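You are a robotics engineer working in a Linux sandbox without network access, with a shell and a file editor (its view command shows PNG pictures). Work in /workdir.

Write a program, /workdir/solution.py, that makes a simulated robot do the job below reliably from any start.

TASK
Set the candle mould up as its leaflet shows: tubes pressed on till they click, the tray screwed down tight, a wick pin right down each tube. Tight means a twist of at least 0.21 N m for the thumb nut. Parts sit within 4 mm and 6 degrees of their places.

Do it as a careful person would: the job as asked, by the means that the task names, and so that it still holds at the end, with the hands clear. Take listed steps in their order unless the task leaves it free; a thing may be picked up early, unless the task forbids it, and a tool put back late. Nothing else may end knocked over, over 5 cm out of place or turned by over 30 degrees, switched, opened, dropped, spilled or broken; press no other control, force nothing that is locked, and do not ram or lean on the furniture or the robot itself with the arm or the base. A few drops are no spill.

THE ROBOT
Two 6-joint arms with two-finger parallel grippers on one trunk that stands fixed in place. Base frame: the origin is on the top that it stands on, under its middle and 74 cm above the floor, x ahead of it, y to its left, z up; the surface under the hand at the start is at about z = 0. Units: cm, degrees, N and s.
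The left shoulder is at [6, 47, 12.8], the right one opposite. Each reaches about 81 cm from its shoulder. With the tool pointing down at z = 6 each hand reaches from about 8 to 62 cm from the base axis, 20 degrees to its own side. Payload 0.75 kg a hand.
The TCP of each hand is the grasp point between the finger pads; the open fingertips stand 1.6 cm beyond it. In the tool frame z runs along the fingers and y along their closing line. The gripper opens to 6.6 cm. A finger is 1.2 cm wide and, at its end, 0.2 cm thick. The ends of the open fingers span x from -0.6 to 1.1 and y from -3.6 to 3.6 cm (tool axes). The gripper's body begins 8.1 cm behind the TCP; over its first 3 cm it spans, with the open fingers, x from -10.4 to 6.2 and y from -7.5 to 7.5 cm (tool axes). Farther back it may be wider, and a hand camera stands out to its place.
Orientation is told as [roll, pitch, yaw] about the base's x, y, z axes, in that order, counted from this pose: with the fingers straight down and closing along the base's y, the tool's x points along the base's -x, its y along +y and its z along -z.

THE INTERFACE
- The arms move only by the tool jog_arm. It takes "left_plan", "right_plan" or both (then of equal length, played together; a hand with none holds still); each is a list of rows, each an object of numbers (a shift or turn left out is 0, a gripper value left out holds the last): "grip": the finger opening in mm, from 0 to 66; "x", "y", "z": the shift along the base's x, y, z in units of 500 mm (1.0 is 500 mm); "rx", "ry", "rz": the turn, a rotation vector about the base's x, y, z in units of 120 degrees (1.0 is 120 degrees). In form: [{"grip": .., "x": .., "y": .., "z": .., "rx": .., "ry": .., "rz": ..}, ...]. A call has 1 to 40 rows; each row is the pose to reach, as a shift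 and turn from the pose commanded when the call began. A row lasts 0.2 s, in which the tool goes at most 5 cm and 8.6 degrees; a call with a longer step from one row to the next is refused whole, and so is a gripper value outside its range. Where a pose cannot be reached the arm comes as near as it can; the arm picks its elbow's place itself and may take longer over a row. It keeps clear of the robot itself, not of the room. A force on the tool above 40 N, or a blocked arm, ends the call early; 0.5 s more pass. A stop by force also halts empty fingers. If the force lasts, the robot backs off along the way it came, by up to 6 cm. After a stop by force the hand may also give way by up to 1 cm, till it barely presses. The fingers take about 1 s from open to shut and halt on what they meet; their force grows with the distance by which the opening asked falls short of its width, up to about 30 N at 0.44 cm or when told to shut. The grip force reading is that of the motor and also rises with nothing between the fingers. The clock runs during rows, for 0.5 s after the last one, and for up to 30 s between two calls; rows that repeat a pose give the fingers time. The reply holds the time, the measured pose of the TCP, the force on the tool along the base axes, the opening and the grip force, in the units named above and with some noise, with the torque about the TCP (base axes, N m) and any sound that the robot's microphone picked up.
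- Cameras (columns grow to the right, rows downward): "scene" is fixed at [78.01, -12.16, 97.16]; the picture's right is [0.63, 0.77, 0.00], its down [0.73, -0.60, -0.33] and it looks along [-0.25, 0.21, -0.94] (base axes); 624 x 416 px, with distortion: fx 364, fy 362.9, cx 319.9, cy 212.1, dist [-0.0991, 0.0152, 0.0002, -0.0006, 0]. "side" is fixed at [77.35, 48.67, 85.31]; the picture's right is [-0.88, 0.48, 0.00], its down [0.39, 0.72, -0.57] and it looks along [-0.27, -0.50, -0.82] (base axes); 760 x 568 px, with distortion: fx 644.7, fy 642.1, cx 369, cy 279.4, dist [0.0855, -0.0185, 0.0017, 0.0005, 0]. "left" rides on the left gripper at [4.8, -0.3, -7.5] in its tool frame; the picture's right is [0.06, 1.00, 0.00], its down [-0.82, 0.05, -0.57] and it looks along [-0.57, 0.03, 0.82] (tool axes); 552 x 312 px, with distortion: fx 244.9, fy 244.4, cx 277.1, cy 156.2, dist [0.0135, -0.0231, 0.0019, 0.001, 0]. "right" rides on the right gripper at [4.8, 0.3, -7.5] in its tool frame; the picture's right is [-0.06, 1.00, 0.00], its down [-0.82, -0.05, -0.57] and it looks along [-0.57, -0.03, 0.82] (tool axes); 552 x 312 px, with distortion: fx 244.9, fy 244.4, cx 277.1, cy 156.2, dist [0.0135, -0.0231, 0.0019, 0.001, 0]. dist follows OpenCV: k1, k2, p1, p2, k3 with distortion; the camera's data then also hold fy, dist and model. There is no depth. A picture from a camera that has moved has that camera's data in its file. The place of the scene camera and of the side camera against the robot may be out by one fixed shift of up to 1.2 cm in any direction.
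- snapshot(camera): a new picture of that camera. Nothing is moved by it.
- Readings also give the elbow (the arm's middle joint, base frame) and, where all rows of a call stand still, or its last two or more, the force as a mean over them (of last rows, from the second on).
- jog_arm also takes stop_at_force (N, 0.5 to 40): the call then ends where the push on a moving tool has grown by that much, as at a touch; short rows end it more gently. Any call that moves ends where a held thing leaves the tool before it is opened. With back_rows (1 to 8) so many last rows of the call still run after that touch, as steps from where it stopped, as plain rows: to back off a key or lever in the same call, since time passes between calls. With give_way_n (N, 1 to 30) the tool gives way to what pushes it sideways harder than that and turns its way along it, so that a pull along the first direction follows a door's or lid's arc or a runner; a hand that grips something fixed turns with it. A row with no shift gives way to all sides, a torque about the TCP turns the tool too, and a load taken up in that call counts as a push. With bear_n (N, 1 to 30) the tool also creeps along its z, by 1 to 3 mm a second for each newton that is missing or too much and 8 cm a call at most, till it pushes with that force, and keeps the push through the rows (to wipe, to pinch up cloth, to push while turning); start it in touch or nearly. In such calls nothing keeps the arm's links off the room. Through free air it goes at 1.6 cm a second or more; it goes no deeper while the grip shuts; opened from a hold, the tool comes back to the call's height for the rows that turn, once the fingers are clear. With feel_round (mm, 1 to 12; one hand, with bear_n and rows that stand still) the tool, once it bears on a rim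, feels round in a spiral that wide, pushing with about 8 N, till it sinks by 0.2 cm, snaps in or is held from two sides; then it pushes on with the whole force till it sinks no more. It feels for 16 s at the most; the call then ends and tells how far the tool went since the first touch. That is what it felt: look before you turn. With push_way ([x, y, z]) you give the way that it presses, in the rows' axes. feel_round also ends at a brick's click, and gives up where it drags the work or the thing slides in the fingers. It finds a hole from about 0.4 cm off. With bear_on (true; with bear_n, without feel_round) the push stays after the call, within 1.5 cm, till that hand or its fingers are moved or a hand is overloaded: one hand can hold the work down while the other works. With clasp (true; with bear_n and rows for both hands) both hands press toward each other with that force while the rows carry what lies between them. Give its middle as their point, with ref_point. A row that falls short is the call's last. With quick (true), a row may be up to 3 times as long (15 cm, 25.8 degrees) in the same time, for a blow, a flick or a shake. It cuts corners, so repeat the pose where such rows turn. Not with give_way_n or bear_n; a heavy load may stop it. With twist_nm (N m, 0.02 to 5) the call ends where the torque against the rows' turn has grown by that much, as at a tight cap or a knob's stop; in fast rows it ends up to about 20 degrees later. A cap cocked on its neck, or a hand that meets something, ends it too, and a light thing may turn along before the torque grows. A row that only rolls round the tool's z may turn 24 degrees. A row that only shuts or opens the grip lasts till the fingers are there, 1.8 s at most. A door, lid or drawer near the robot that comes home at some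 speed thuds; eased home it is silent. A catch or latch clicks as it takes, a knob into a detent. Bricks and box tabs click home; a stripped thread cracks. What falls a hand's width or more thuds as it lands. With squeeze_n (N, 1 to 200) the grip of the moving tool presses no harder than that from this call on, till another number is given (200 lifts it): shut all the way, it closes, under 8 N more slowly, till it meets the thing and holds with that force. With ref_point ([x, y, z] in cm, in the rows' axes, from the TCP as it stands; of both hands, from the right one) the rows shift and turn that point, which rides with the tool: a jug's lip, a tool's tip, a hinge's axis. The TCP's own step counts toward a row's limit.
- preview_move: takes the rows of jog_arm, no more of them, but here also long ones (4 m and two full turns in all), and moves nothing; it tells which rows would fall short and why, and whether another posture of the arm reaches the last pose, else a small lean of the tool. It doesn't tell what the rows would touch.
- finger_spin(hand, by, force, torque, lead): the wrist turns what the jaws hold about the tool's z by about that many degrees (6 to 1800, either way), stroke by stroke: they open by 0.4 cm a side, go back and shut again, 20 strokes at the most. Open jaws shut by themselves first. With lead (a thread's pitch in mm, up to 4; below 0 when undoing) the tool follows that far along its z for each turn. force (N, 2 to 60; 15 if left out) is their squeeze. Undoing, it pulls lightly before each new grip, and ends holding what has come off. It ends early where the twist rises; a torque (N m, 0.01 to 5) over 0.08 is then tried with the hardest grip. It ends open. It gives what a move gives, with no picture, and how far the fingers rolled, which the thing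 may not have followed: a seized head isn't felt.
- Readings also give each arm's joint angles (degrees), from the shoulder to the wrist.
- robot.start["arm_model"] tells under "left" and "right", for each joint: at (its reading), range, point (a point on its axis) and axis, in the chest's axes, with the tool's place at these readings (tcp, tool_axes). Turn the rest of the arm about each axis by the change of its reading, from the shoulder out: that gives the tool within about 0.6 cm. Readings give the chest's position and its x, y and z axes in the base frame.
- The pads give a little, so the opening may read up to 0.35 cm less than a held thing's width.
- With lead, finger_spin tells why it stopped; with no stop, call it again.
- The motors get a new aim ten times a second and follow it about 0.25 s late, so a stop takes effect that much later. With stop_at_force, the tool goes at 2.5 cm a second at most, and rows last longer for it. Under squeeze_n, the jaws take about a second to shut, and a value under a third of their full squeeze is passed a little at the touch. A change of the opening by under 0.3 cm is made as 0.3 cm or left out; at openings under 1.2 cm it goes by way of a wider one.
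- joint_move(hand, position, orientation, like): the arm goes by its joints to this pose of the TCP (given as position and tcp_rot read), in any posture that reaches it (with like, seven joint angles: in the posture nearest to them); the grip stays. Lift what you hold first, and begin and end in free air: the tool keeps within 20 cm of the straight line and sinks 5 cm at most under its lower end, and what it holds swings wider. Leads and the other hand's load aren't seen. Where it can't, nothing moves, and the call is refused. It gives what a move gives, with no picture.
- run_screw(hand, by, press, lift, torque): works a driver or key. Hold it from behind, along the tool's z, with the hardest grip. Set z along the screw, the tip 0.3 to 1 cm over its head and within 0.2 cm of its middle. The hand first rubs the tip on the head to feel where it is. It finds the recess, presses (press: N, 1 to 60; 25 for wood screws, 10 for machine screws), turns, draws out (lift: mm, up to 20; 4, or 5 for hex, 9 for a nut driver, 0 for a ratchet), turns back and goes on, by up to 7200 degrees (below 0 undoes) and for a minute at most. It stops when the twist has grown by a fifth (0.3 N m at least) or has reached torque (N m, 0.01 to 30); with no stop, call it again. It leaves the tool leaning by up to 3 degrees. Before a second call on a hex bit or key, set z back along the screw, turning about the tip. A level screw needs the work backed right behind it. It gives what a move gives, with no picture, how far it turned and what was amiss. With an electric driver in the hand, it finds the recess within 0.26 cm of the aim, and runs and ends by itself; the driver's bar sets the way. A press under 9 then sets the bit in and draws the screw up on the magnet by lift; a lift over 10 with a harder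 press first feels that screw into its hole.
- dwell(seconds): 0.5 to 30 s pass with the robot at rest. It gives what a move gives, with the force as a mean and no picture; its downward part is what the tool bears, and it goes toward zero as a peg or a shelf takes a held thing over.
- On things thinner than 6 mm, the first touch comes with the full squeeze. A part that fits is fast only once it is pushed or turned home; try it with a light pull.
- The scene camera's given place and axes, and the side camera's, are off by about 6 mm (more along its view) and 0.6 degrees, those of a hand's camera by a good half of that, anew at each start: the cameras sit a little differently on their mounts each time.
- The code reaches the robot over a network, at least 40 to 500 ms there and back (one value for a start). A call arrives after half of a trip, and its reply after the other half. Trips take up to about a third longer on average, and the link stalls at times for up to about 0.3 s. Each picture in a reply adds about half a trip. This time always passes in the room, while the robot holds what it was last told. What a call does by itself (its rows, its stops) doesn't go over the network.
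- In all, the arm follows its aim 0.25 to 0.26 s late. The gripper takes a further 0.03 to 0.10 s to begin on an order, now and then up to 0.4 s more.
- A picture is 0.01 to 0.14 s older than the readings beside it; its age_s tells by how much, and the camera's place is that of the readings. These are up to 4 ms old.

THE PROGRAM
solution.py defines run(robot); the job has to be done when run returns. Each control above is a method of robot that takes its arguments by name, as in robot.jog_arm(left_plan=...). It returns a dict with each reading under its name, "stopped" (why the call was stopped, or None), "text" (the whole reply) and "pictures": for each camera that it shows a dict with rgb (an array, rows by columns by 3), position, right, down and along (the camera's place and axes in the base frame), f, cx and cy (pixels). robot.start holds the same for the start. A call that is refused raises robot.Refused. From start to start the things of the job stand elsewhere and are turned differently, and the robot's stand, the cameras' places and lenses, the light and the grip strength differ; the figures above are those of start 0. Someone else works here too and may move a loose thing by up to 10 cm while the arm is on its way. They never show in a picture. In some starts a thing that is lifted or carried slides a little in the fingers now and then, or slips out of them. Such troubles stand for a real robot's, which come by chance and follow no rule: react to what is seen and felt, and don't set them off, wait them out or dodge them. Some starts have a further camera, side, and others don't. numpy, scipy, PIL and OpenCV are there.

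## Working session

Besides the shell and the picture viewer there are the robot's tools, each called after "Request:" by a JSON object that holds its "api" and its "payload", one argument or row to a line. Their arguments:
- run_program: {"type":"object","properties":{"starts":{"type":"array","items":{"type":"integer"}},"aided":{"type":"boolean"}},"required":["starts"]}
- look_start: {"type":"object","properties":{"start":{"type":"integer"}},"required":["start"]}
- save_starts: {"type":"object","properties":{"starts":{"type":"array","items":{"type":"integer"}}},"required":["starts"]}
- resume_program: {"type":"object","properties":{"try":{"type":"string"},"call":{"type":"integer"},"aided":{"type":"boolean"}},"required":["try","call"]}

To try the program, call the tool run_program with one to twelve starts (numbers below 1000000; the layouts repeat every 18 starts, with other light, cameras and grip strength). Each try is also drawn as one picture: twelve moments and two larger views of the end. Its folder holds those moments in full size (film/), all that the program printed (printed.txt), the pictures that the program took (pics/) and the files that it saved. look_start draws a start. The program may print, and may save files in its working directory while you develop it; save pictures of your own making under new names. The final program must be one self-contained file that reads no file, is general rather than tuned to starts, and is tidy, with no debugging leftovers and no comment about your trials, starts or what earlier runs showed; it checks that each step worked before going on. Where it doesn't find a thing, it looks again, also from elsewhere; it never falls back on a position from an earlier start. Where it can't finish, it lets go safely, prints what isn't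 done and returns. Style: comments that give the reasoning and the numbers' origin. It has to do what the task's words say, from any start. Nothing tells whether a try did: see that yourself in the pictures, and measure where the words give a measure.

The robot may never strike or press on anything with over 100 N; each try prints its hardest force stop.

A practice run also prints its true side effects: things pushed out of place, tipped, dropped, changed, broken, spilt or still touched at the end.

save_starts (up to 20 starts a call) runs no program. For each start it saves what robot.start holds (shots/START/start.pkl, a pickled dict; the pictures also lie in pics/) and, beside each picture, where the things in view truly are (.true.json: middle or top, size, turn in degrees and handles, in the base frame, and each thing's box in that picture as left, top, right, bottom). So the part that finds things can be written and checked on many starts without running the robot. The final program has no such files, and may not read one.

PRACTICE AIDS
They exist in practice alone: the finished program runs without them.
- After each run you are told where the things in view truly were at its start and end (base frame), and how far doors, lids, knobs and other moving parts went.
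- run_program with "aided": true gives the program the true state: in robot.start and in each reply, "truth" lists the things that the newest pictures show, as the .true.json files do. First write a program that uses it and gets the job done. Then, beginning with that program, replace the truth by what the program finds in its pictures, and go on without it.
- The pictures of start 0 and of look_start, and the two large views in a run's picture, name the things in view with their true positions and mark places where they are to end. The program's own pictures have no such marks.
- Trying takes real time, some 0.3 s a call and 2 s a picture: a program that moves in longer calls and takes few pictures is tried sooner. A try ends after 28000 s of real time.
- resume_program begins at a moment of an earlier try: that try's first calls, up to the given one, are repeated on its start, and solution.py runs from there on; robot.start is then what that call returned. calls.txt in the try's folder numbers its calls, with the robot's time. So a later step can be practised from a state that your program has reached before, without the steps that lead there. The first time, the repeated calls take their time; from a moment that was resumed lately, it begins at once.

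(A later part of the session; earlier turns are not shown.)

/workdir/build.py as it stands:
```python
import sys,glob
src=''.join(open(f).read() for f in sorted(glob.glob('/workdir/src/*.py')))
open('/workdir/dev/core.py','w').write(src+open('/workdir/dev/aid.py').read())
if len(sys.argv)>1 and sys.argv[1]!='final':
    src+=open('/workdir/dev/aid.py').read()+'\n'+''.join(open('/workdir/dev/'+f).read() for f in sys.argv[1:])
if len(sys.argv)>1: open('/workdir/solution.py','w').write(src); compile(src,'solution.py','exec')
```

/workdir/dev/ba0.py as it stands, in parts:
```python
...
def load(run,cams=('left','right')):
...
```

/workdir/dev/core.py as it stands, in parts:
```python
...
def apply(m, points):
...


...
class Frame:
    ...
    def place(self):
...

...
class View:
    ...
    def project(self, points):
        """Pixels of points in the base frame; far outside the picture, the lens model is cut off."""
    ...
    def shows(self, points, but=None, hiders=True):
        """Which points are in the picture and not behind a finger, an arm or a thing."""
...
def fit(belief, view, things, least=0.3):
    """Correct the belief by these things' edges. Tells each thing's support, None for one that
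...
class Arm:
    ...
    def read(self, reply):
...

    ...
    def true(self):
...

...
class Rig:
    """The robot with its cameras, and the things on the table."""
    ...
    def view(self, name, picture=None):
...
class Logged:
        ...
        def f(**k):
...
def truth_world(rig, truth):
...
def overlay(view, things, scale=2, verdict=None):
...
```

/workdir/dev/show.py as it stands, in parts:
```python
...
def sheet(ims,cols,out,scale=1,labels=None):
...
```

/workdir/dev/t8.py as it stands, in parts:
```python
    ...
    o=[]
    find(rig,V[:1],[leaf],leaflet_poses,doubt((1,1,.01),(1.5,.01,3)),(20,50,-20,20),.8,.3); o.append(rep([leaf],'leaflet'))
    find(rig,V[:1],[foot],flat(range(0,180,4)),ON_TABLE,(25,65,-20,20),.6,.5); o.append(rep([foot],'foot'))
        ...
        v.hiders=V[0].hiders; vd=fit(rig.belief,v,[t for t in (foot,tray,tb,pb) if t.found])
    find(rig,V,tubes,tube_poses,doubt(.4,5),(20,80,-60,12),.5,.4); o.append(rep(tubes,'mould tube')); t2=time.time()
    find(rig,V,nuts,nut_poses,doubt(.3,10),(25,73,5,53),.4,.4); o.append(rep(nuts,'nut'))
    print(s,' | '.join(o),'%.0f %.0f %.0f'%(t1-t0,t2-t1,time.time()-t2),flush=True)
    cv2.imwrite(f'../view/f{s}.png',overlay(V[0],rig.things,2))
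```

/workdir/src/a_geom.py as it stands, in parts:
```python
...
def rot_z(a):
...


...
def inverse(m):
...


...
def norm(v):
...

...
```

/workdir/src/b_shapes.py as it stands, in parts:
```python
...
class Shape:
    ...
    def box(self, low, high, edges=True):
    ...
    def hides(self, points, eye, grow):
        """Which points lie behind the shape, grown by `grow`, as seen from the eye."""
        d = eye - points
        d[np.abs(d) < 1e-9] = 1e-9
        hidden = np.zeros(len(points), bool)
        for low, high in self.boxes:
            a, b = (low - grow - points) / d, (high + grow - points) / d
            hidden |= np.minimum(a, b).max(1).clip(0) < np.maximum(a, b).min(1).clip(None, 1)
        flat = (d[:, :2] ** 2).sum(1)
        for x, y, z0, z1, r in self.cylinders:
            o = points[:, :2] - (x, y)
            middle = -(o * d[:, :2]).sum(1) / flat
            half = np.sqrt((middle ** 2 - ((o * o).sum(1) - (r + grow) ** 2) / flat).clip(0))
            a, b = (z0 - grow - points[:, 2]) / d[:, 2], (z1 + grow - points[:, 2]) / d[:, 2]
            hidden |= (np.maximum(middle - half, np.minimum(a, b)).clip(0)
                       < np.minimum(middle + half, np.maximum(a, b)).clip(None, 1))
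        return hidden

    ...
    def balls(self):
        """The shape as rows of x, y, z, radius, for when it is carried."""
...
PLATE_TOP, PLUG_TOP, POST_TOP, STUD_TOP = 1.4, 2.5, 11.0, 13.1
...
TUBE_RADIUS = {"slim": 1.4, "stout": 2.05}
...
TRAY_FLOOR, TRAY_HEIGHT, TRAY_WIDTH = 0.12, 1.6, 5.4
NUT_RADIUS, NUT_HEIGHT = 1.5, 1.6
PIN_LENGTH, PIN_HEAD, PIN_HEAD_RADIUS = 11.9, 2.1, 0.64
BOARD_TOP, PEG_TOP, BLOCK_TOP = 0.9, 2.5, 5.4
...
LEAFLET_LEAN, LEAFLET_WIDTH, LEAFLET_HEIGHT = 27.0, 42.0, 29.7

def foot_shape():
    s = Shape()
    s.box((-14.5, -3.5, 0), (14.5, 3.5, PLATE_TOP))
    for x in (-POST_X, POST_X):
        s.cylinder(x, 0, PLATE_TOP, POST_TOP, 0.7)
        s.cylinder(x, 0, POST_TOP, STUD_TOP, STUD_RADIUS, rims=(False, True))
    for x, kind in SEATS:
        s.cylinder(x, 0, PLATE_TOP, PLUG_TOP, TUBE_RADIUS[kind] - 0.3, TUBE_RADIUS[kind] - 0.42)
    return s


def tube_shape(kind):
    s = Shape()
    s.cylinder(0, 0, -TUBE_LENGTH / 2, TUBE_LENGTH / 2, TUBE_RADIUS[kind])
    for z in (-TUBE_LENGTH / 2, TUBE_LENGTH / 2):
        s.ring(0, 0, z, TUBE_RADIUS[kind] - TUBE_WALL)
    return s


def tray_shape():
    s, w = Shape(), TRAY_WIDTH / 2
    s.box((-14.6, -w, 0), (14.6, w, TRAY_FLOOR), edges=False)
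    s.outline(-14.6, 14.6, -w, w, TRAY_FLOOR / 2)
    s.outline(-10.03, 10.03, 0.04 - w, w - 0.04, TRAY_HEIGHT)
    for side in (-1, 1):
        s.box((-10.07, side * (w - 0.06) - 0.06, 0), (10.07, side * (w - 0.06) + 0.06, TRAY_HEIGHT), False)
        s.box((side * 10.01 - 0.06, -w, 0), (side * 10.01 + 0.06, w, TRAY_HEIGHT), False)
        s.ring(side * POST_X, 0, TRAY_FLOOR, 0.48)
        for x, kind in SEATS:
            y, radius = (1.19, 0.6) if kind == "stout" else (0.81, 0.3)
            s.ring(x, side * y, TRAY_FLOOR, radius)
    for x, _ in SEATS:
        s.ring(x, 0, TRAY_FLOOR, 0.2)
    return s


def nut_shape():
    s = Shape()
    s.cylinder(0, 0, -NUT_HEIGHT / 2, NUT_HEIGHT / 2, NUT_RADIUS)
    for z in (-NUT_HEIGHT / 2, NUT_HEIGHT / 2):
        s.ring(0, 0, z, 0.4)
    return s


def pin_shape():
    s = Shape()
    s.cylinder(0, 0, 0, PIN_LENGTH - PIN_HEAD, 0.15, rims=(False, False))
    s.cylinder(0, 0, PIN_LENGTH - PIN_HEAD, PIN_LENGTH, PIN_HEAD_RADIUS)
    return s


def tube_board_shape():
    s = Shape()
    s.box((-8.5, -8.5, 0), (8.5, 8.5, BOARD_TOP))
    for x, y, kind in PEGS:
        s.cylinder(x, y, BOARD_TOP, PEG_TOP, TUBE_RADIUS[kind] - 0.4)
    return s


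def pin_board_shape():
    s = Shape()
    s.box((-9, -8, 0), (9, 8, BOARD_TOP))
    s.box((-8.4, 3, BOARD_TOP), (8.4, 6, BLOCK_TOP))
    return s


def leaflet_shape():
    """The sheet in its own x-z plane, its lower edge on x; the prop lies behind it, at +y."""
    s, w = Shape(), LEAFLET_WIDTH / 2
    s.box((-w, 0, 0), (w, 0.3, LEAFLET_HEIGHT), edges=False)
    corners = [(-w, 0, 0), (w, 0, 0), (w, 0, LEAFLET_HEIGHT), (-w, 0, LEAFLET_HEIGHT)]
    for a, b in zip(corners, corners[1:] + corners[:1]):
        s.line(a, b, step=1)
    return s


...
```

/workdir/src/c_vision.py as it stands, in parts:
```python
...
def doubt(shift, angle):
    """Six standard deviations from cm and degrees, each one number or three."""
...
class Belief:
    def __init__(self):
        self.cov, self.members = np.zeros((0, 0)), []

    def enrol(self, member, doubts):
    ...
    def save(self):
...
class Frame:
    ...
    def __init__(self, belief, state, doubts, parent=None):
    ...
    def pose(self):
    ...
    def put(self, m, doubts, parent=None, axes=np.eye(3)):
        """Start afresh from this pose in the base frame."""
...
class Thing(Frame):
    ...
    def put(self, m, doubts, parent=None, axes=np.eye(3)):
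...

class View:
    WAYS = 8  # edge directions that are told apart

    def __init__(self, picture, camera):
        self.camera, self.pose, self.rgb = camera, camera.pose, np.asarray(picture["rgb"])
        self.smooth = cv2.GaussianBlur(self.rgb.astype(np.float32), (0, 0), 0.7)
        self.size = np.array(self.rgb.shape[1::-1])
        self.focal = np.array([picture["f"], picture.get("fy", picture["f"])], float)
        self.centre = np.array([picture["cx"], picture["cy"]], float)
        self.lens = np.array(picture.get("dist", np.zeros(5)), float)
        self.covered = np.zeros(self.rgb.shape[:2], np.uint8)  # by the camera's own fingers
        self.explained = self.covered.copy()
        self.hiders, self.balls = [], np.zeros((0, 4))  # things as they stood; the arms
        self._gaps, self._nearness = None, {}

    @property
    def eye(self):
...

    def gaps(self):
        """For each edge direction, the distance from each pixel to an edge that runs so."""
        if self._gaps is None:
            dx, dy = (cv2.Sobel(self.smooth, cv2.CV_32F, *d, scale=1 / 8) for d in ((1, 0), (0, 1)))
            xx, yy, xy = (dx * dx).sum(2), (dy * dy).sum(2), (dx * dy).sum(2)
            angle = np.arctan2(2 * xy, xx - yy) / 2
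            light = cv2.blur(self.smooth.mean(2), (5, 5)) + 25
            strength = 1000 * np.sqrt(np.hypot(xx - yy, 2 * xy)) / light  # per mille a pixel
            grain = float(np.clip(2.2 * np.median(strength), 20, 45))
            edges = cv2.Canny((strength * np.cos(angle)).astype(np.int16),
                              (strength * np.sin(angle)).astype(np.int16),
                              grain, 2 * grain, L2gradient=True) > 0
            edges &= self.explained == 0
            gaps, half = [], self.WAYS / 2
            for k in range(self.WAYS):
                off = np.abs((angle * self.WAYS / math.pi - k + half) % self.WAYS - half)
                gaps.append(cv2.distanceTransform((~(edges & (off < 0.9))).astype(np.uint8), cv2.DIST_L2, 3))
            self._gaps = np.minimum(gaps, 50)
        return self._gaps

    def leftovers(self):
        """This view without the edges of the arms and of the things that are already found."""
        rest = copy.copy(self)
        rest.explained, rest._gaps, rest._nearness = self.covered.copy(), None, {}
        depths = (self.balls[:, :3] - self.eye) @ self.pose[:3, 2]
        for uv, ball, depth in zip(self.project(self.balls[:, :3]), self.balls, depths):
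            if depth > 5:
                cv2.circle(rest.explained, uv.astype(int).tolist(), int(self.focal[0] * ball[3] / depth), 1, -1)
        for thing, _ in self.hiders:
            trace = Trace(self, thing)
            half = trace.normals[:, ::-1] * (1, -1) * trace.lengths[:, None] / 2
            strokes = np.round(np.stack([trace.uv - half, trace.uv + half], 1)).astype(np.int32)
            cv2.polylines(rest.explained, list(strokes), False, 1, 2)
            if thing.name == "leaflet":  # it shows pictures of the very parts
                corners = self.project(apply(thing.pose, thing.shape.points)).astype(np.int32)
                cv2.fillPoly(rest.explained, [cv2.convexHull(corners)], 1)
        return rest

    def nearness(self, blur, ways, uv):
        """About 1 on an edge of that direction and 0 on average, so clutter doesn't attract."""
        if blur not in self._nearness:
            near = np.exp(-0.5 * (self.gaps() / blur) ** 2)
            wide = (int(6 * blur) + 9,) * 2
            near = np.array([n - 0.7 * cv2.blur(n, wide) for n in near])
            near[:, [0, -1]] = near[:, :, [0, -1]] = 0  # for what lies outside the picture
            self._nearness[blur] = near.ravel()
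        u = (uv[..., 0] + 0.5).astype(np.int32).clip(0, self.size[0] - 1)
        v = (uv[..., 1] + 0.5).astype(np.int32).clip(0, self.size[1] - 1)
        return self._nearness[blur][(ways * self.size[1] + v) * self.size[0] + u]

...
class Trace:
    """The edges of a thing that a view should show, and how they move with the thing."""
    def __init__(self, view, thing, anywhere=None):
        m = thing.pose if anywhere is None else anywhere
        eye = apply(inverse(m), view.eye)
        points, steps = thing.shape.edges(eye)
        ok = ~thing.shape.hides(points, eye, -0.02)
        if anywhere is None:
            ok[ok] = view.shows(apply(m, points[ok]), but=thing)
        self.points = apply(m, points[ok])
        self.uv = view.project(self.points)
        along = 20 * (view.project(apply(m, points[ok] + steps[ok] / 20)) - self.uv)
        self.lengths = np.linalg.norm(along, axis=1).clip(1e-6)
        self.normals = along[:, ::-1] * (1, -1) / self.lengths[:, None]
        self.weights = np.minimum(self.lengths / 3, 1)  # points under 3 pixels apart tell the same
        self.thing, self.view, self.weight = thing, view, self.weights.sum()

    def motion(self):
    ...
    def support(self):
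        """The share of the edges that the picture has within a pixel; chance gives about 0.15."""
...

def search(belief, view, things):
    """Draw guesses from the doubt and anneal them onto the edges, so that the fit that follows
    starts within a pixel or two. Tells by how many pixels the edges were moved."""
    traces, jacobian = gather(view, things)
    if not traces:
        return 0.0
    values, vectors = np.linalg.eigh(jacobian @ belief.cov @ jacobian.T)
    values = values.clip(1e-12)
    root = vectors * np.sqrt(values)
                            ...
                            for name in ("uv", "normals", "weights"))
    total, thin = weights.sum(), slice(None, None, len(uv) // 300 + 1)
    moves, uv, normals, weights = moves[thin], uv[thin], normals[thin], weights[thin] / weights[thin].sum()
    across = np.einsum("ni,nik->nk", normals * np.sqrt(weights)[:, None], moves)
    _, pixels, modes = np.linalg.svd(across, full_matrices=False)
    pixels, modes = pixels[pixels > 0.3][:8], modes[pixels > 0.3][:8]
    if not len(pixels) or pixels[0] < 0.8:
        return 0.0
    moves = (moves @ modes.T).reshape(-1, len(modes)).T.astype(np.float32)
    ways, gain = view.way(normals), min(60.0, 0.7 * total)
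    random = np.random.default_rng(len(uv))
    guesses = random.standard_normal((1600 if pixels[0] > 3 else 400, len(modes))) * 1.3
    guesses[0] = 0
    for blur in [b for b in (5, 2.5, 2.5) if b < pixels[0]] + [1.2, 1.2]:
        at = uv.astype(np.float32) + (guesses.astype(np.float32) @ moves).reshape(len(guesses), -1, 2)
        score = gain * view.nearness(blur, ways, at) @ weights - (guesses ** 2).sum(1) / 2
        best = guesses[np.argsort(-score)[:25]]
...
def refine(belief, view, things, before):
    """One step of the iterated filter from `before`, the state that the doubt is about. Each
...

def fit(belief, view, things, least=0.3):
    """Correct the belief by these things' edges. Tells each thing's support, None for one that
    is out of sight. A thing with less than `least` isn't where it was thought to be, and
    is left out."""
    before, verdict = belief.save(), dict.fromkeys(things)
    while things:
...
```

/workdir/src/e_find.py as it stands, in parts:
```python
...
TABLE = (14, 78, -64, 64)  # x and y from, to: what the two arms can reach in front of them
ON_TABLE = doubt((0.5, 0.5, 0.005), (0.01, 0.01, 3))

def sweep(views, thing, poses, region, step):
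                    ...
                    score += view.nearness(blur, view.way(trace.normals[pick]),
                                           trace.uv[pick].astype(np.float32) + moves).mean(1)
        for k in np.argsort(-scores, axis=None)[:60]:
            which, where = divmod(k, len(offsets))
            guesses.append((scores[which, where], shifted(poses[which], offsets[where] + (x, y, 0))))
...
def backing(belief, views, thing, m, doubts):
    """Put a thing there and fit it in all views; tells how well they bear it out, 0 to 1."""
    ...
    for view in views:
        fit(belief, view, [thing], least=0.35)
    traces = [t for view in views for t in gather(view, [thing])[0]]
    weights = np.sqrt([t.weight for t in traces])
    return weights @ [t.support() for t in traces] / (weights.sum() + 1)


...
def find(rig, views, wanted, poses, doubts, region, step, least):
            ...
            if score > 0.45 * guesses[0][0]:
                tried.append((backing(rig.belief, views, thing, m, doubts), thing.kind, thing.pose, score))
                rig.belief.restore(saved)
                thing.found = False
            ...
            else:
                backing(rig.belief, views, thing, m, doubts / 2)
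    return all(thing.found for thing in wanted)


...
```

View /workdir/view/a.png

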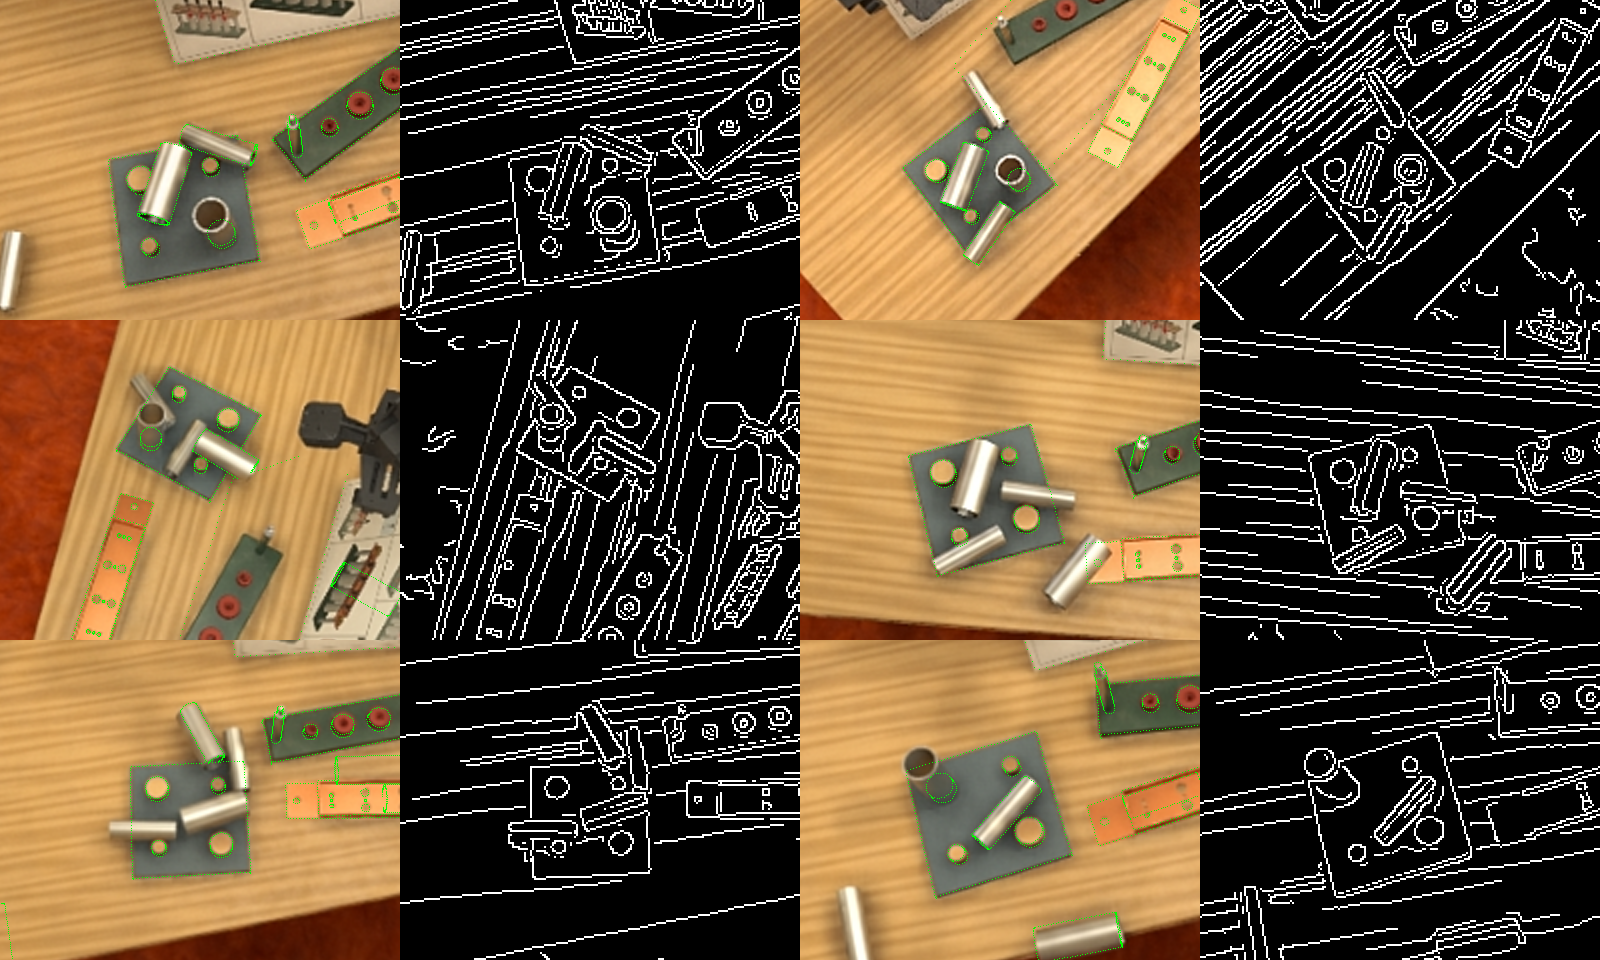

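```bash
cd /workdir/dev; cat > t9.py <<'E'
from core import *
import json
class R: pass
def truth_of(s):
    out={}
    for c in ('scene','side','left','right'):
        t=json.load(open(f'../shots/{s}/pics/000_{c}.true.json')); t=t if isinstance(t,list) else t['things']
        for x in t: out[(x['name'],tuple(x['centre']))]=x
    return list(out.values())
if __name__=='__main__':
  rng=np.random.default_rng(0); C={}; woods=[]
  for s in range(18):
    r=R(); r.start=pickle.load(open(f'../shots/{s}/start.pkl','rb')); rig=Rig(r); W=truth_world(rig,truth_of(s))
    for t in W['tube']: t.found=False
    G=sum((W.get(k,[]) for k in ('foot','tube board','pin board','tray')),[])
    for c in ('scene','side','left','right'):
        v=rig.view(c,r.start['pictures'][c]); vd=fit(rig.belief,v,G)
        if max(x or 0 for x in vd.values())<.6: continue
        def col(P,but=None):
            P=P[v.shows(P,but)]; uv=np.round(v.project(P)).astype(int); return np.log(v.smooth[uv[:,1],uv[:,0]]+8)
        w=col(np.c_[rng.uniform(30,66,600),rng.uniform(-50,50,600),np.full(600,.1)]); 
        if len(w)<30: continue
        wood=np.median(w,0); woods.append(np.exp(wood)); C.setdefault('wood',[]).append(w[:30]-wood)
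        U=lambda a,b,z,n=20: np.c_[rng.uniform(-a,a,n),rng.uniform(-b,b,n),np.full(n,z)]
        for k,P in (('foot',U(14,3,1.5)),('tube board',U(8,8,1)),('pin board',U(8,1,5.5)+(0,4.5,0)),('tray',U(14,2.3,.2)),('leaflet',U(20,14,0)[:,[0,2,1]]+(0,-.1,15))):
            for t in W.get(k,[]): C.setdefault(k,[]).append(col(apply(t.pose,P))-wood)
        for t in W['tube']: C.setdefault('tube' if t.place[2]<5 else 'stand',[]).append(col(t.place+U(.9,.9,0,8),t)-wood)
        for t in W['nut']: a=rng.uniform(0,7,8); C.setdefault('nut',[]).append(col(t.place+np.c_[np.cos(a),np.sin(a),a*0+.8]*.9,t)-wood)
  print(np.percentile(woods,[0,50,100],axis=0))
  ims=[]
  for k,x in C.items():
    x=np.vstack(x); f=np.c_[x[:,0]-x[:,1],x[:,2]-x[:,1],x[:,1]]; print(k,len(x),[np.percentile(f[:,i],[10,50,90]).round(2).tolist() for i in range(3)])
    im=np.zeros((200,400,3),np.uint8); im[100,:]=im[:,100]=im[:,300]=60
    for p in f: cv2.circle(im,(int(100+p[0]*130),int(100-p[1]*100)),0,(255,255,255)); cv2.circle(im,(int(300+p[2]*50),int(100-p[1]*100)),0,(0,255,255))
    ims.append(im)
  from show import sheet; sheet(ims,3,'../view/a.png',1,list(C))
E
python3 t9.py
```

```text
[[177.56 133.86  78.4 ]
 [213.85 162.82  98.99]
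 [261.92 228.26 138.4 ]]
wood 2040 [[-0.04, -0.0, 0.02], [-0.06, 0.01, 0.1], [-0.19, -0.0, 0.12]]
foot 788 [[-0.41, -0.34, -0.1], [0.18, 0.23, 0.27], [-0.76, -0.59, -0.42]]
tube board 807 [[-0.32, -0.29, -0.14], [0.25, 0.4, 0.45], [-0.74, -0.39, -0.03]]
pin board 652 [[-0.01, 0.03, 0.09], [0.14, 0.19, 0.23], [-0.66, -0.5, -0.4]]
tray 959 [[0.01, 0.28, 0.4], [-0.25, -0.13, 0.05], [-0.89, -0.44, 0.16]]
leaflet 715 [[-0.2, -0.16, -0.1], [0.19, 0.3, 0.34], [-0.58, 0.07, 0.23]]
tube 1318 [[-0.24, -0.18, -0.13], [0.24, 0.32, 0.41], [-0.16, 0.12, 0.41]]
stand 240 [[-0.18, -0.09, 0.01], [0.02, 0.2, 0.32], [-0.7, -0.44, -0.28]]
nut 663 [[-0.21, 0.03, 0.13], [-0.44, -0.27, 0.06], [-0.73, -0.07, 0.41]]
```

View /workdir/view/a.png

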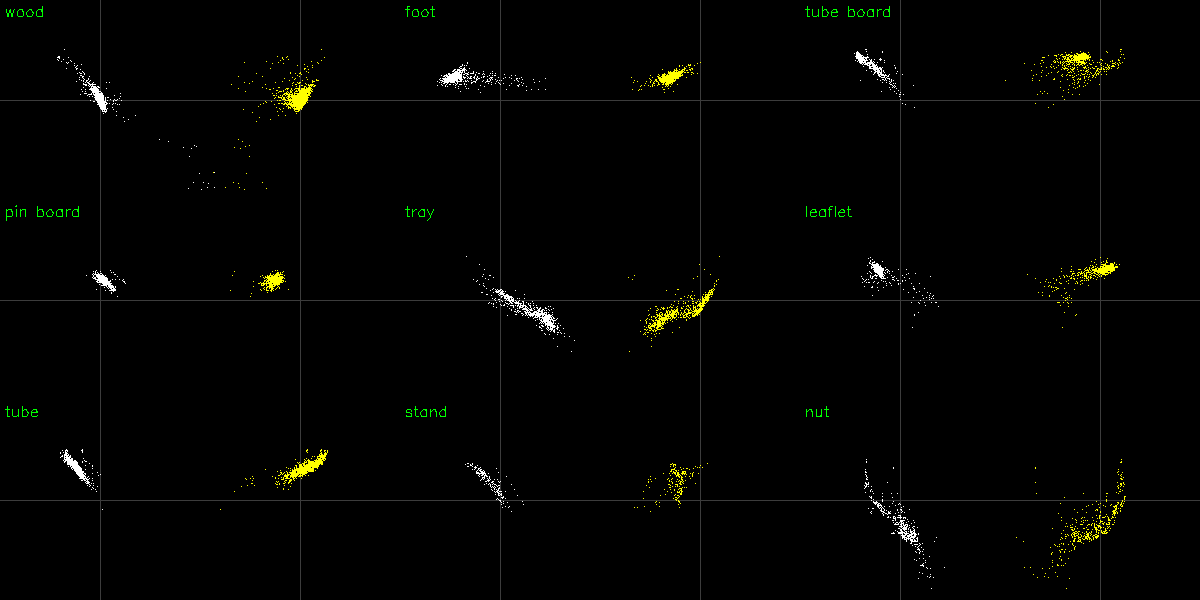

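```bash
cd /workdir; python3 - <<'E'
s=open('src/b_shapes.py').read()
s=s.replace('''    def __init__(self):
        self.points, self.steps = np.zeros((0, 3)), np.zeros((0, 3))
''','''    def __init__(self, paint=None, spots=()):
        self.paint, self.spots = paint, np.reshape(spots, (-1, 3))  # points that have that colour
        self.points, self.steps = np.zeros((0, 3)), np.zeros((0, 3))
''')
s=s.replace('''def foot_shape():
    s = Shape()''','''def grid(xs, ys, zs):
    return np.array(list(itertools.product(xs, ys, zs)), float)


def around(radius, zs):
    return np.array([rot_z(a + 97 * z) @ (radius, 0, z) for z in zs for a in range(0, 360, 45)])


def foot_shape():
    s = Shape("green", grid(np.linspace(-13, 13, 9), (-2.7, 2.7), [PLATE_TOP]))''')
s=s.replace('''def tube_shape(kind):
    s = Shape()''','''def tube_shape(kind):
    s = Shape("steel", around(TUBE_RADIUS[kind], np.linspace(-4, 4, 6)))''')
s=s.replace("s, w = Shape(), TRAY_WIDTH / 2",'s, w = Shape("copper", grid(np.linspace(-14, 14, 12), (-1.9, 1.9), [TRAY_FLOOR])), TRAY_WIDTH / 2')
s=s.replace('''def nut_shape():
    s = Shape()''','''def nut_shape():
    s = Shape("brass", np.r_[around(0.95, (-NUT_HEIGHT / 2, NUT_HEIGHT / 2)), around(NUT_RADIUS, [0])])''')
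s=s.replace('''def pin_shape():
    s = Shape()''','''def pin_shape():
    s = Shape("black", around(PIN_HEAD_RADIUS, (PIN_LENGTH - 0.6, PIN_LENGTH - 1.5)))''')
s=s.replace('''def tube_board_shape():
    s = Shape()''','''def tube_board_shape():
    s = Shape("slate", grid((-7.5, -2, 2, 7.5), (-7.5, -2, 2, 7.5), [BOARD_TOP]))''')
s=s.replace('''def pin_board_shape():
    s = Shape()''','''def pin_board_shape():
    s = Shape("slate", grid((-8, -3, 3, 8), (-7, -4, -1, 2, 7), [BOARD_TOP]))''')
s=s.replace("s, w = Shape(), LEAFLET_WIDTH / 2",'s, w = Shape("paper", grid(np.linspace(-20, 20, 7), [0], np.linspace(1, 29, 5))), LEAFLET_WIDTH / 2')
s=s.replace('''    s.box((-w, 0, 0), (w, 0.3, LEAFLET_HEIGHT), edges=False)''','''    s.box((-w, 0, 0), (w, 0.01, LEAFLET_HEIGHT), edges=False)''')
open('src/b_shapes.py','w').write(s)

s=open('src/c_vision.py').read()
s=s.replace('''class View:
''','''# Colours as log(red/green), log(blue/green) and log(green), each less that of the table's wood in
# the same picture, which takes out the light and the cast. They run from shade to glare.
PAINTS = {
    "wood": [(0.0, 0.0, -0.4), (0.0, 0.01, 0.1)],
    "slate": [(-0.3, 0.39, -0.8), (-0.3, 0.42, -0.3)],
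    "green": [(-0.35, 0.2, -0.85), (-0.37, 0.25, -0.4)],
    "paper": [(-0.16, 0.28, -0.3), (-0.17, 0.32, 0.25)],
    "steel": [(-0.06, 0.12, -0.7), (-0.13, 0.23, -0.3), (-0.19, 0.33, 0.15), (-0.25, 0.42, 0.5)],
    "copper": [(0.36, -0.22, -0.9), (0.29, -0.14, -0.3), (0.22, -0.12, 0.05), (0.06, 0.0, 0.25)],
    "brass": [(0.13, -0.48, -0.9), (0.06, -0.32, -0.2), (-0.04, -0.24, 0.2), (-0.2, -0.05, 0.42)],
    "black": [(-0.16, 0.3, -1.9), (-0.16, 0.3, -0.85)]}


class View:
''')
s=s.replace("self._gaps, self._nearness = None, {}\n\n    @property","self._gaps, self._nearness, self._paints = None, {}, {}\n\n    @property")
s=s.replace('''    def gaps(self):''','''    def likeness(self, paint):
        """For each pixel, how like that paint it is: 1 on its line of colours."""
        if not self._paints:
            log = np.log(self.smooth + 8)
            colours = np.dstack([log[..., 0] - log[..., 1], log[..., 2] - log[..., 1], log[..., 1]])
            some = colours[::4, ::4].reshape(-1, 3)
            usual = (0.27, -0.5, 5.1)  # bare wood under middling light
            wood = some[(np.abs(some - usual) < (0.16, 0.17, 0.5)).all(1)]
            self._paints[None] = (colours - np.float32(np.median(wood, 0) if len(wood) > 200 else usual))
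        if paint not in self._paints:
            scale, best = np.float32((0.06, 0.07, 0.18)), np.inf
            line = np.float32(PAINTS[paint]) / scale
            for a, b in zip(line, line[1:]):
                off = self._paints[None] / scale - a
                off -= (off @ (b - a) / ((b - a) @ (b - a))).clip(0, 1)[..., None] * (b - a)
                best = np.minimum(best, np.einsum("ijk,ijk->ij", off, off))
            self._paints[paint] = np.exp(-best / 2)
        return self._paints[paint]

    def painted(self, paint, uv):
        """The odds, 0 to 1, that these pixels have that paint and not that of what lies under."""
        if (paint,) not in self._paints:
            odds = self.likeness(paint) / (0.03 + sum(map(self.likeness, {paint, "wood", "slate"})))
            odds[[0, -1]] = odds[:, [0, -1]] = 0
            self._paints[paint,] = odds
        u, v = np.moveaxis((uv + 0.5).astype(np.int32).clip(0, self.size - 1), -1, 0)
        return self._paints[paint,][v, u] * (self.blind[v, u] == 0)

    def gaps(self):''')
s=s.replace('''            grain = float(np.clip(2.2 * np.median(strength), 20, 45))
''','''            grain = float(np.clip(2.2 * np.median(strength), 20, 40))
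            strength *= 1 - 0.7 * cv2.erode((2 * self.likeness("wood")).clip(0, 1), np.ones((5, 5)))
''')
s=s.replace("        self.explained = self.covered.copy()\n","        self.blind, self.explained = self.covered.copy(), self.covered.copy()\n")
a=s.index('    def leftovers(self):'); b=s.index('    def nearness(')
s=s[:a]+'''    def leftovers(self):
        """This view without the arms, and without the edges of things that are already found."""
        rest = copy.copy(self)
        rest.blind, rest.explained, rest._gaps, rest._nearness = self.covered.copy(), 0 * self.covered, None, {}
        depths = (self.balls[:, :3] - self.eye) @ self.pose[:3, 2]
        for uv, ball, depth in zip(self.project(self.balls[:, :3]), self.balls, depths):
            if depth > 5:
                cv2.circle(rest.blind, uv.astype(int).tolist(), int(self.focal[0] * ball[3] / depth), 1, -1)
        for thing, _ in self.hiders:
            trace = Trace(self, thing)
            half = trace.normals[:, ::-1] * (1, -1) * trace.lengths[:, None] / 2
            strokes = np.round(np.stack([trace.uv - half, trace.uv + half], 1)).astype(np.int32)
            cv2.polylines(rest.explained, list(strokes), False, 1, 2)
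            if thing.name == "leaflet":  # it shows pictures of the very parts
                edge = apply(thing.pose, thing.shape.points)
                edge = edge[(edge - self.eye) @ self.pose[:3, 2] > 1]
                if len(edge):
                    cv2.fillPoly(rest.blind, [cv2.convexHull(self.project(edge).astype(np.int32))], 1)
        rest.explained |= rest.blind
        return rest

'''+s[b:]
s=s.replace('''        self.thing, self.view, self.weight = thing, view, self.weights.sum()
''','''        self.thing, self.view, self.weight, self.pose = thing, view, self.weights.sum(), m

    def spots(self):
        """The points of known colour that face the camera."""
        spots = self.thing.shape.spots
        return apply(self.pose, spots[~self.thing.shape.hides(spots, apply(inverse(self.pose), self.view.eye), -0.05)])

    def colour(self):
        """The share of those in sight that have their colour."""
        spots = self.spots()
        spots = spots[self.view.shows(spots, but=self.thing)]
        return (self.view.painted(self.thing.shape.paint, self.view.project(spots)).sum() + 0.3) / (len(spots) + 1)
''')
open('src/c_vision.py','w').write(s)

s=open('src/e_find.py').read()
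s=s.replace('''                                           trace.uv[pick].astype(np.float32) + moves).mean(1)
''','''                                           trace.uv[pick].astype(np.float32) + moves).mean(1)
                    score += 0.5 * view.painted(thing.shape.paint, view.project(trace.spots()) + moves).mean(1)
''')
s=s.replace('''    return weights @ [t.support() for t in traces] / (weights.sum() + 1)''','''    return weights @ [t.support() * (0.3 + 0.7 * t.colour()) for t in traces] / (weights.sum() + 1)''')
s=s.replace('''                backing(rig.belief, views, thing, m, doubts / 2)
''','''                thing.put(m, 10 * doubts)  # all that is known of its place is in the pictures
                for view in views:
                    rig.belief.cov = refine(rig.belief, view, [thing], rig.belief.save()[1])
''')
open('src/e_find.py','w').write(s)
E
sed -i 's/,\.8,\.3)/,.8,.25)/; s/,\.6,\.5)/,.6,.3)/; s/,\.6,\.4)/,.6,.3)/g; s/,\.5,\.4)/,.5,.3)/; s/,\.4,\.4)/,.4,.3)/' dev/t8.py
python3 build.py; cd dev; export OMP_NUM_THREADS=1 OPENBLAS_NUM_THREADS=1; (python3 t8.py no 0 1 2 3 4 5 6 7 8 > /tmp/a.txt 2>&1 & python3 t8.py no 9 10 11 12 13 14 15 16 17 > /tmp/b.txt 2>&1; wait); cat /tmp/a.txt /tmp/b.txt
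```

```text
/workdir/dev/core.py:1134: RuntimeWarning: Mean of empty slice.
  score += 0.5 * view.painted(thing.shape.paint, view.project(trace.spots()) + moves).mean(1)
numpy/_core/_methods.py:136: RuntimeWarning: invalid value encountered in divide
  ret = um.true_divide(
0 leafle -- [] | foot 4.7 [70 70 70] | tube b 1.6 [51 49 37] | pin bo 3.1 [69 66 23] | tray 1.4 [64 49 39] | mould  11.1 5.9 31.5 1.9 [70 57 55 53 52 45] | nut 2.0 3.1 [37 37 29 15] 3 9 2
1 leafle -- [] | foot 3.3 [69 67 67] | tube b 4.8 [66 66 66] | pin bo 0.8 [55 26 25] | tray 0.2 [39 29 20] | mould  -- -- 41.4 33.0 [39 37 37 34 33 32] | nut 1.7 -- [35 26 23 18] 2 9 2
2 leafle -- [] | foot 2.9 [71 71 37] | tube b 2.9 [42 42 41] | pin bo 2.1 [70 69 68] | tray 2.1 [52 35 33] | mould  14.8 15.4 0.7 27.0 [57 55 54 53 50 47] | nut 2.7 2.9 [65 60 20 15] 3 9 2
3 leafle -- [] | foot 1.9 [72 72 71] | tube b 2.9 [55 52 38] | pin bo 3.7 [75 75 75] | tray 2.3 [74 46 36] | mould  2.4 3.7 1.1 22.1 [65 64 61 60 51 50] | nut 3.6 2.0 [51 47 13 9] 2 9 2
4 leafle -- [] | foot 6.9 [69 69 68] | tube b 4.4 [56 43 42] | pin bo 5.2 [80 80 79] | tray 4.6 [72 50 45] | mould  15.9 18.5 -- -- [41 40 38 38 36 35] | nut 3.4 3.0 [52 51 24 17] 2 9 2
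5 leafle -- [] | foot 2.1 [73 73 69] | tube b 3.1 [52 52 51] | pin bo 1.1 [76 75 75] | tray 1.4 [66 43 41] | mould  35.8 25.3 25.5 -- [41 38 36 35 35 35] | nut 4.4 2.2 [52 43 17 14] 2 9 2
6 leafle -- [] | foot 5.3 [73 72 71] | tube b 2.8 [66 66 66] | pin bo 5.8 [70 70 70] | tray 1.9 [71 70 54] | mould  27.9 28.1 3.3 27.0 [42 37 37 36 36 35] | nut 4.0 -- [34 18 15 14] 3 10 2
7 leafle -- [] | foot 2.4 [76 76 74] | tube b 1.8 [54 52 52] | pin bo 2.6 [69 68 31] | tray 2.6 [56 37 33] | mould  30.7 16.4 37.6 -- [43 41 36 35 33 33] | nut 4.2 -- [66 0] 3 10 2
8 leafle -- [] | foot 5.5 [71 71 70] | tube b 3.1 [49 47 37] | pin bo 99.0 [72 71 71] | tray 3.1 [57 40 35] | mould  16.8 1.8 20.2 -- [58 57 57 54 53 46] | nut 2.7 -- [51 29 19 18] 3 8 2
/workdir/dev/core.py:1134: RuntimeWarning: Mean of empty slice.
  score += 0.5 * view.painted(thing.shape.paint, view.project(trace.spots()) + moves).mean(1)
numpy/_core/_methods.py:136: RuntimeWarning: invalid value encountered in divide
  ret = um.true_divide(
9 leafle -- [] | foot 1.2 [71 71 70] | tube b 2.6 [58 58 43] | pin bo 1.2 [70 69 31] | tray -- [28 21 16] | mould  5.8 24.1 1.4 -- [55 52 47 46 46 41] | nut 0.5 -- [42 28 8 8] 2 9 2
10 leafle -- [] | foot 0.9 [69 67 36] | tube b 1.2 [59 42 42] | pin bo 3.9 [73 73 72] | tray 0.9 [54 36 31] | mould  0.7 24.2 0.7 26.1 [61 57 46 40 38 32] | nut 2.7 3.5 [62 46 15 12] 2 9 2
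11 leafle -- [] | foot 4.2 [74 74 74] | tube b 5.9 [56 55 30] | pin bo 1.4 [72 72 72] | tray 1.5 [67 60 60] | mould  -- -- 37.3 31.1 [36 31 31 30 28 26] | nut 4.5 -- [68 26 19 13] 3 10 2
12 leafle -- [] | foot 1.7 [62 61 32] | tube b 0.6 [50 35 33] | pin bo 99.0 [80 80 80] | tray 0.8 [64 46 37] | mould  0.8 26.2 3.4 25.8 [62 54 53 51 51 49] | nut 1.8 5.3 [69 59 27 19] 2 7 2
13 leafle -- [] | foot 0.9 [75 74 39] | tube b 0.4 [61 21 21] | pin bo 1.4 [70 69 31] | tray 1.2 [65 43 34] | mould  9.8 9.2 24.1 -- [46 46 45 43 43 42] | nut 2.4 2.9 [62 60] 2 9 2
14 leafle -- [] | foot 3.9 [73 68 38] | tube b 5.9 [67 67 41] | pin bo 4.0 [59 57 56] | tray 2.1 [54 34 31] | mould  12.7 -- 13.8 -- [32 31 31 30 29 28] | nut 2.6 1.3 [62 41 14 13] 2 9 2
15 leafle -- [] | foot 1.5 [74 73 72] | tube b 99.0 [60 58 58] | pin bo 1.9 [66 64 64] | tray 1.0 [40 29 18] | mould  23.3 24.4 40.0 36.0 [57 49 49 47 47 46] | nut 2.4 -- [56] 3 7 1
16 leafle -- [] | foot 1.6 [68 67 67] | tube b 99.0 [57 57 56] | pin bo 2.0 [71 71 70] | tray 1.7 [57 43 35] | mould  20.2 28.2 21.6 24.1 [68 61 56 54 54 52] | nut 2.5 -- [35 24 19 14] 2 8 1
17 leafle -- [] | foot 7.0 [63 62 33] | tube b 2.8 [48 31 23] | pin bo 4.0 [63 60 59] | tray -- [27 22 22] | mould  32.9 24.9 2.2 29.9 [59 39 37 34 33 33] | nut 3.6 2.5 [36 33 32 13] 3 10 2
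```

```bash
cd /workdir; python3 - <<'E'
s=open('src/b_shapes.py').read()
s=s.replace('''        for low, high in self.boxes:
            a, b = (low - grow - points) / d, (high + grow - points) / d
''','''        for low, high in self.boxes:
            rim = np.maximum(grow, (low - high) / 4)
            a, b = (low - rim - points) / d, (high + rim - points) / d
''')
open('src/b_shapes.py','w').write(s)
s=open('src/c_vision.py').read()
s=s.replace('''def search(belief, view, things):''','''def search(belief, view, things, within):''')
s=s.replace('''    moves = (moves @ modes.T)''','''    most = within * view.focal[0] / norm(traces[0].points.mean(0) - view.eye)
    pixels, modes = np.minimum(pixels, most), modes * np.minimum(1, most / pixels)[:, None]
    moves = (moves @ modes.T)''')
s=s.replace("def fit(belief, view, things, least=0.3):","def fit(belief, view, things, least=0.3, within=4.0):").replace("search(belief, view, things)","search(belief, view, things, within)")
s=s.replace('''    is left out."""''','''    is left out. It is looked for about `within` cm at most."""''')
open('src/c_vision.py','w').write(s)
s=open('src/e_find.py').read()
s=s.replace("least=0.35)","least=0.35, within=0.4)").replace("doubt((0.5, 0.5, 0.005)","doubt((5, 5, 0.005)")
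s=s.replace('''                thing.put(m, 10 * doubts)  # all that is known of its place is in the pictures
                for view in views:
                    rig.belief.cov = refine(rig.belief, view, [thing], rig.belief.save()[1])
''','''                backing(rig.belief, views, thing, m, doubts)
''')
open('src/e_find.py','w').write(s)
E
sed -i 's/doubt((1,1,.01)/doubt((5,5,.01)/; s/doubt(.4,5)/doubt((5,5,.4),5)/; s/doubt(.3,10)/doubt((5,5,.3),10)/' dev/t8.py
python3 build.py; cd dev; export OMP_NUM_THREADS=1 OPENBLAS_NUM_THREADS=1; (python3 t8.py no 0 1 2 3 4 5 6 7 8 > /tmp/a.txt 2>&1 & python3 t8.py no 9 10 11 12 13 14 15 16 17 > /tmp/b.txt 2>&1; wait); cat /tmp/a.txt /tmp/b.txt
```

```text
0 leafle 2.7 [62 61 61] | foot 0.9 [69 38 36] | tube b 0.4 [58 57 42] | pin bo 1.1 [75 75 37] | tray 0.8 [63 48 47] | mould  9.3 0.5 -- -- [62 55 50 49 45 42] | nut 0.4 0.7 [59 32] 3 10 2
1 leafle 6.5 [67 65 59] | foot 3.9 [66 37 33] | tube b 4.2 [67 24 24] | pin bo 3.8 [60 57 34] | tray 3.9 [39 27 26] | mould  15.5 1.7 2.0 18.1 [61 53 53 52 48 48] | nut 1.5 -- [31 29] 3 10 2
2 leafle 1.2 [60 34 20] | foot 1.5 [69 36 35] | tube b 1.7 [41 11 10] | pin bo 1.4 [70 33 32] | tray 1.8 [49 33 28] | mould  7.8 0.3 -- -- [47 43 42 42 41 39] | nut 0.7 0.7 [64 57 15 10] 3 11 2
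3 leafle 2.5 [68 67 66] | foot 2.7 [70 40 39] | tube b 2.7 [55 17 14] | pin bo 2.3 [74 34 33] | tray 2.4 [73 48 37] | mould  9.8 0.8 -- -- [62 60 60 59 50 46] | nut 0.8 0.5 [59 45 15 13] 3 10 2
4 leafle 1.3 [72 72 72] | foot 2.3 [53 33 32] | tube b 2.8 [59 20 17] | pin bo 3.6 [75 38 35] | tray 3.0 [64 46 45] | mould  0.6 14.5 -- -- [55 47 42 42 42 40] | nut 1.7 1.7 [52 45 16 15] 3 9 2
5 leafle 0.9 [68 68 68] | foot 2.8 [72 35 33] | tube b 2.7 [52 14 13] | pin bo 1.9 [74 38 32] | tray 2.2 [65 40 38] | mould  1.6 -- 1.4 -- [57 56 54 50 47 47] | nut 1.8 1.8 [54 44 17 14] 2 9 2
6 leafle 1.0 [71 71 71] | foot 3.1 [69 38 36] | tube b 3.0 [66 65 21] | pin bo 2.7 [76 76 33] | tray 2.7 [70 67 51] | mould  17.6 1.2 -- -- [66 64 53 53 52 51] | nut 1.1 0.8 [36 34 19 12] 3 9 2
7 leafle 1.6 [73 71 70] | foot 2.9 [73 40 39] | tube b 2.8 [51 51 15] | pin bo 2.4 [72 27 25] | tray 2.4 [54 36 32] | mould  0.4 -- 0.2 0.1 [59 58 55 54 54 50] | nut 0.6 0.4 [59 58] 3 10 2
8 leafle 3.6 [81 65 65] | foot 1.3 [72 40 36] | tube b 0.7 [52 50 17] | pin bo 99.0 [70 37 34] | tray 1.1 [57 41 32] | mould  0.2 15.3 17.8 -- [57 53 53 49 45 44] | nut 1.2 1.1 [51 32 14 10] 3 8 2
9 leafle 1.6 [81 70 43] | foot 4.7 [64 38 35] | tube b 5.5 [56 56 19] | pin bo 5.5 [67 33 29] | tray -- [25 20 16] | mould  11.1 2.2 -- -- [59 53 52 51 45 41] | nut 2.3 -- [39 7] 3 10 2
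10 leafle 5.8 [74 70 63] | foot 3.1 [69 36 34] | tube b 3.5 [60 25 18] | pin bo 3.1 [75 75 39] | tray 2.9 [53 32 27] | mould  18.7 1.5 1.5 -- [62 61 61 58 57 56] | nut 1.8 1.8 [56 41] 3 10 2
11 leafle 0.7 [74 74 74] | foot 2.9 [67 36 36] | tube b 2.5 [53 52 22] | pin bo 2.3 [72 28 23] | tray 2.1 [65 51 42] | mould  7.9 1.4 0.9 -- [59 50 49 49 47 42] | nut 0.9 -- [57 26 19 13] 3 11 2
12 leafle 5.7 [53 52 43] | foot 3.3 [60 33 30] | tube b 3.8 [49 21 12] | pin bo 99.0 [81 44 36] | tray 3.7 [66 44 39] | mould  2.1 1.4 1.9 -- [62 62 53 52 51 51] | nut 2.1 -- [69 29 24 13] 3 7 2
13 leafle 0.8 [74 68 66] | foot 1.7 [68 38 38] | tube b 1.5 [62 62 21] | pin bo 1.8 [70 32 32] | tray 1.6 [64 43 36] | mould  25.1 16.3 22.4 -- [45 45 45 42 42 37] | nut 1.0 1.0 [63 59 15] 3 9 2
14 leafle 0.3 [73 73 61] | foot 2.8 [73 38 37] | tube b 2.5 [70 18 17] | pin bo 2.7 [68 68 34] | tray 2.6 [47 31 28] | mould  15.1 20.2 -- -- [55 54 54 50 49 49] | nut 0.7 1.1 [60 56 12 9] 3 9 2
15 leafle 0.7 [74 74 73] | foot 2.4 [72 37 32] | tube b 99.0 [57 15 14] | pin bo 1.1 [67 31 31] | tray 1.6 [38 27 26] | mould  10.7 8.0 -- -- [67 64 64 58 58 57] | nut 0.8 -- [53] 3 7 1
16 leafle 4.3 [69 69 69] | foot 2.9 [55 36 32] | tube b 99.0 [57 57 20] | pin bo 4.5 [68 30 27] | tray 4.5 [52 40 35] | mould  6.6 7.4 -- -- [71 68 53 52 50 49] | nut 1.8 -- [42 24 14 12] 3 8 1
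17 leafle 0.9 [65 65 64] | foot 2.2 [59 32 32] | tube b 1.9 [47 17 14] | pin bo 2.0 [62 62 31] | tray -- [27 22 21] | mould  0.6 1.0 0.8 -- [60 59 59 49 48 48] | nut 0.7 0.7 [54 36 19] 3 9 2
```

```bash
cd /workdir; cat > dev/t10.py <<'E'
exec(open('t8.py').read().replace("    cv2.imwrite(f'../view/f{s}.png',overlay(V[0],rig.things,2))","""    v=V[0]; u=v.project(np.array([48,-18,1.])).astype(int); x,y=np.clip(u-(130,100),0,v.size-(260,200))
    im=overlay(v,rig.things,2)
    for k,t in enumerate(TT[:12]):
        e=v.project(apply(t[2],[(0,0,-4.75),(0,0,4.75)]))*2; cv2.line(im,*[tuple(map(int,p)) for p in e],(255,0,0) if t[1]=='slim' else (0,0,255),1); cv2.putText(im,'%d'%(100*t[0]),tuple(map(int,e[0])),0,.4,(255,255,255))
    ims.append(im[2*y:2*y+400,2*x:2*x+520]); g=np.mgrid[y:y+200,x:x+260][::-1].transpose(1,2,0); rest=v.leftovers()
    ims.append(cv2.resize((np.dstack([v.painted('steel',g),v.painted('steel',g),v.gaps().min(0)[y:y+200,x:x+260]==0])*255).astype(np.uint8),None,fx=2,fy=2,interpolation=0))""").replace("t2=time.time()","t2=time.time(); TT=rig.tried"))
sheet(ims,4,'../view/a.png',.85)
E
cd dev; python3 t10.py no 13 14 15 16
```

```text
13 leafle 0.8 [74 68 66] | foot 1.7 [68 38 38] | tube b 1.5 [62 62 21] | pin bo 1.8 [70 32 32] | tray 1.6 [64 43 36] | mould  25.1 16.3 22.4 -- [45 45 45 42 42 37] | nut 1.0 1.0 [63 59 15] 3 9 2
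14 leafle 0.3 [73 73 61] | foot 2.8 [73 38 37] | tube b 2.5 [70 18 17] | pin bo 2.7 [68 68 34] | tray 2.6 [47 31 28] | mould  15.1 20.2 -- -- [55 54 54 50 49 49] | nut 0.7 1.1 [60 56 12 9] 3 9 2
15 leafle 0.7 [74 74 73] | foot 2.4 [72 37 32] | tube b 99.0 [57 15 14] | pin bo 1.1 [67 31 31] | tray 1.6 [38 27 26] | mould  10.7 8.0 -- -- [67 64 64 58 58 57] | nut 0.8 -- [53] 3 7 1
16 leafle 4.3 [69 69 69] | foot 2.9 [55 36 32] | tube b 99.0 [57 57 20] | pin bo 4.5 [68 30 27] | tray 4.5 [52 40 35] | mould  6.6 7.4 -- -- [71 68 53 52 50 49] | nut 1.8 -- [42 24 14 12] 3 8 1
```

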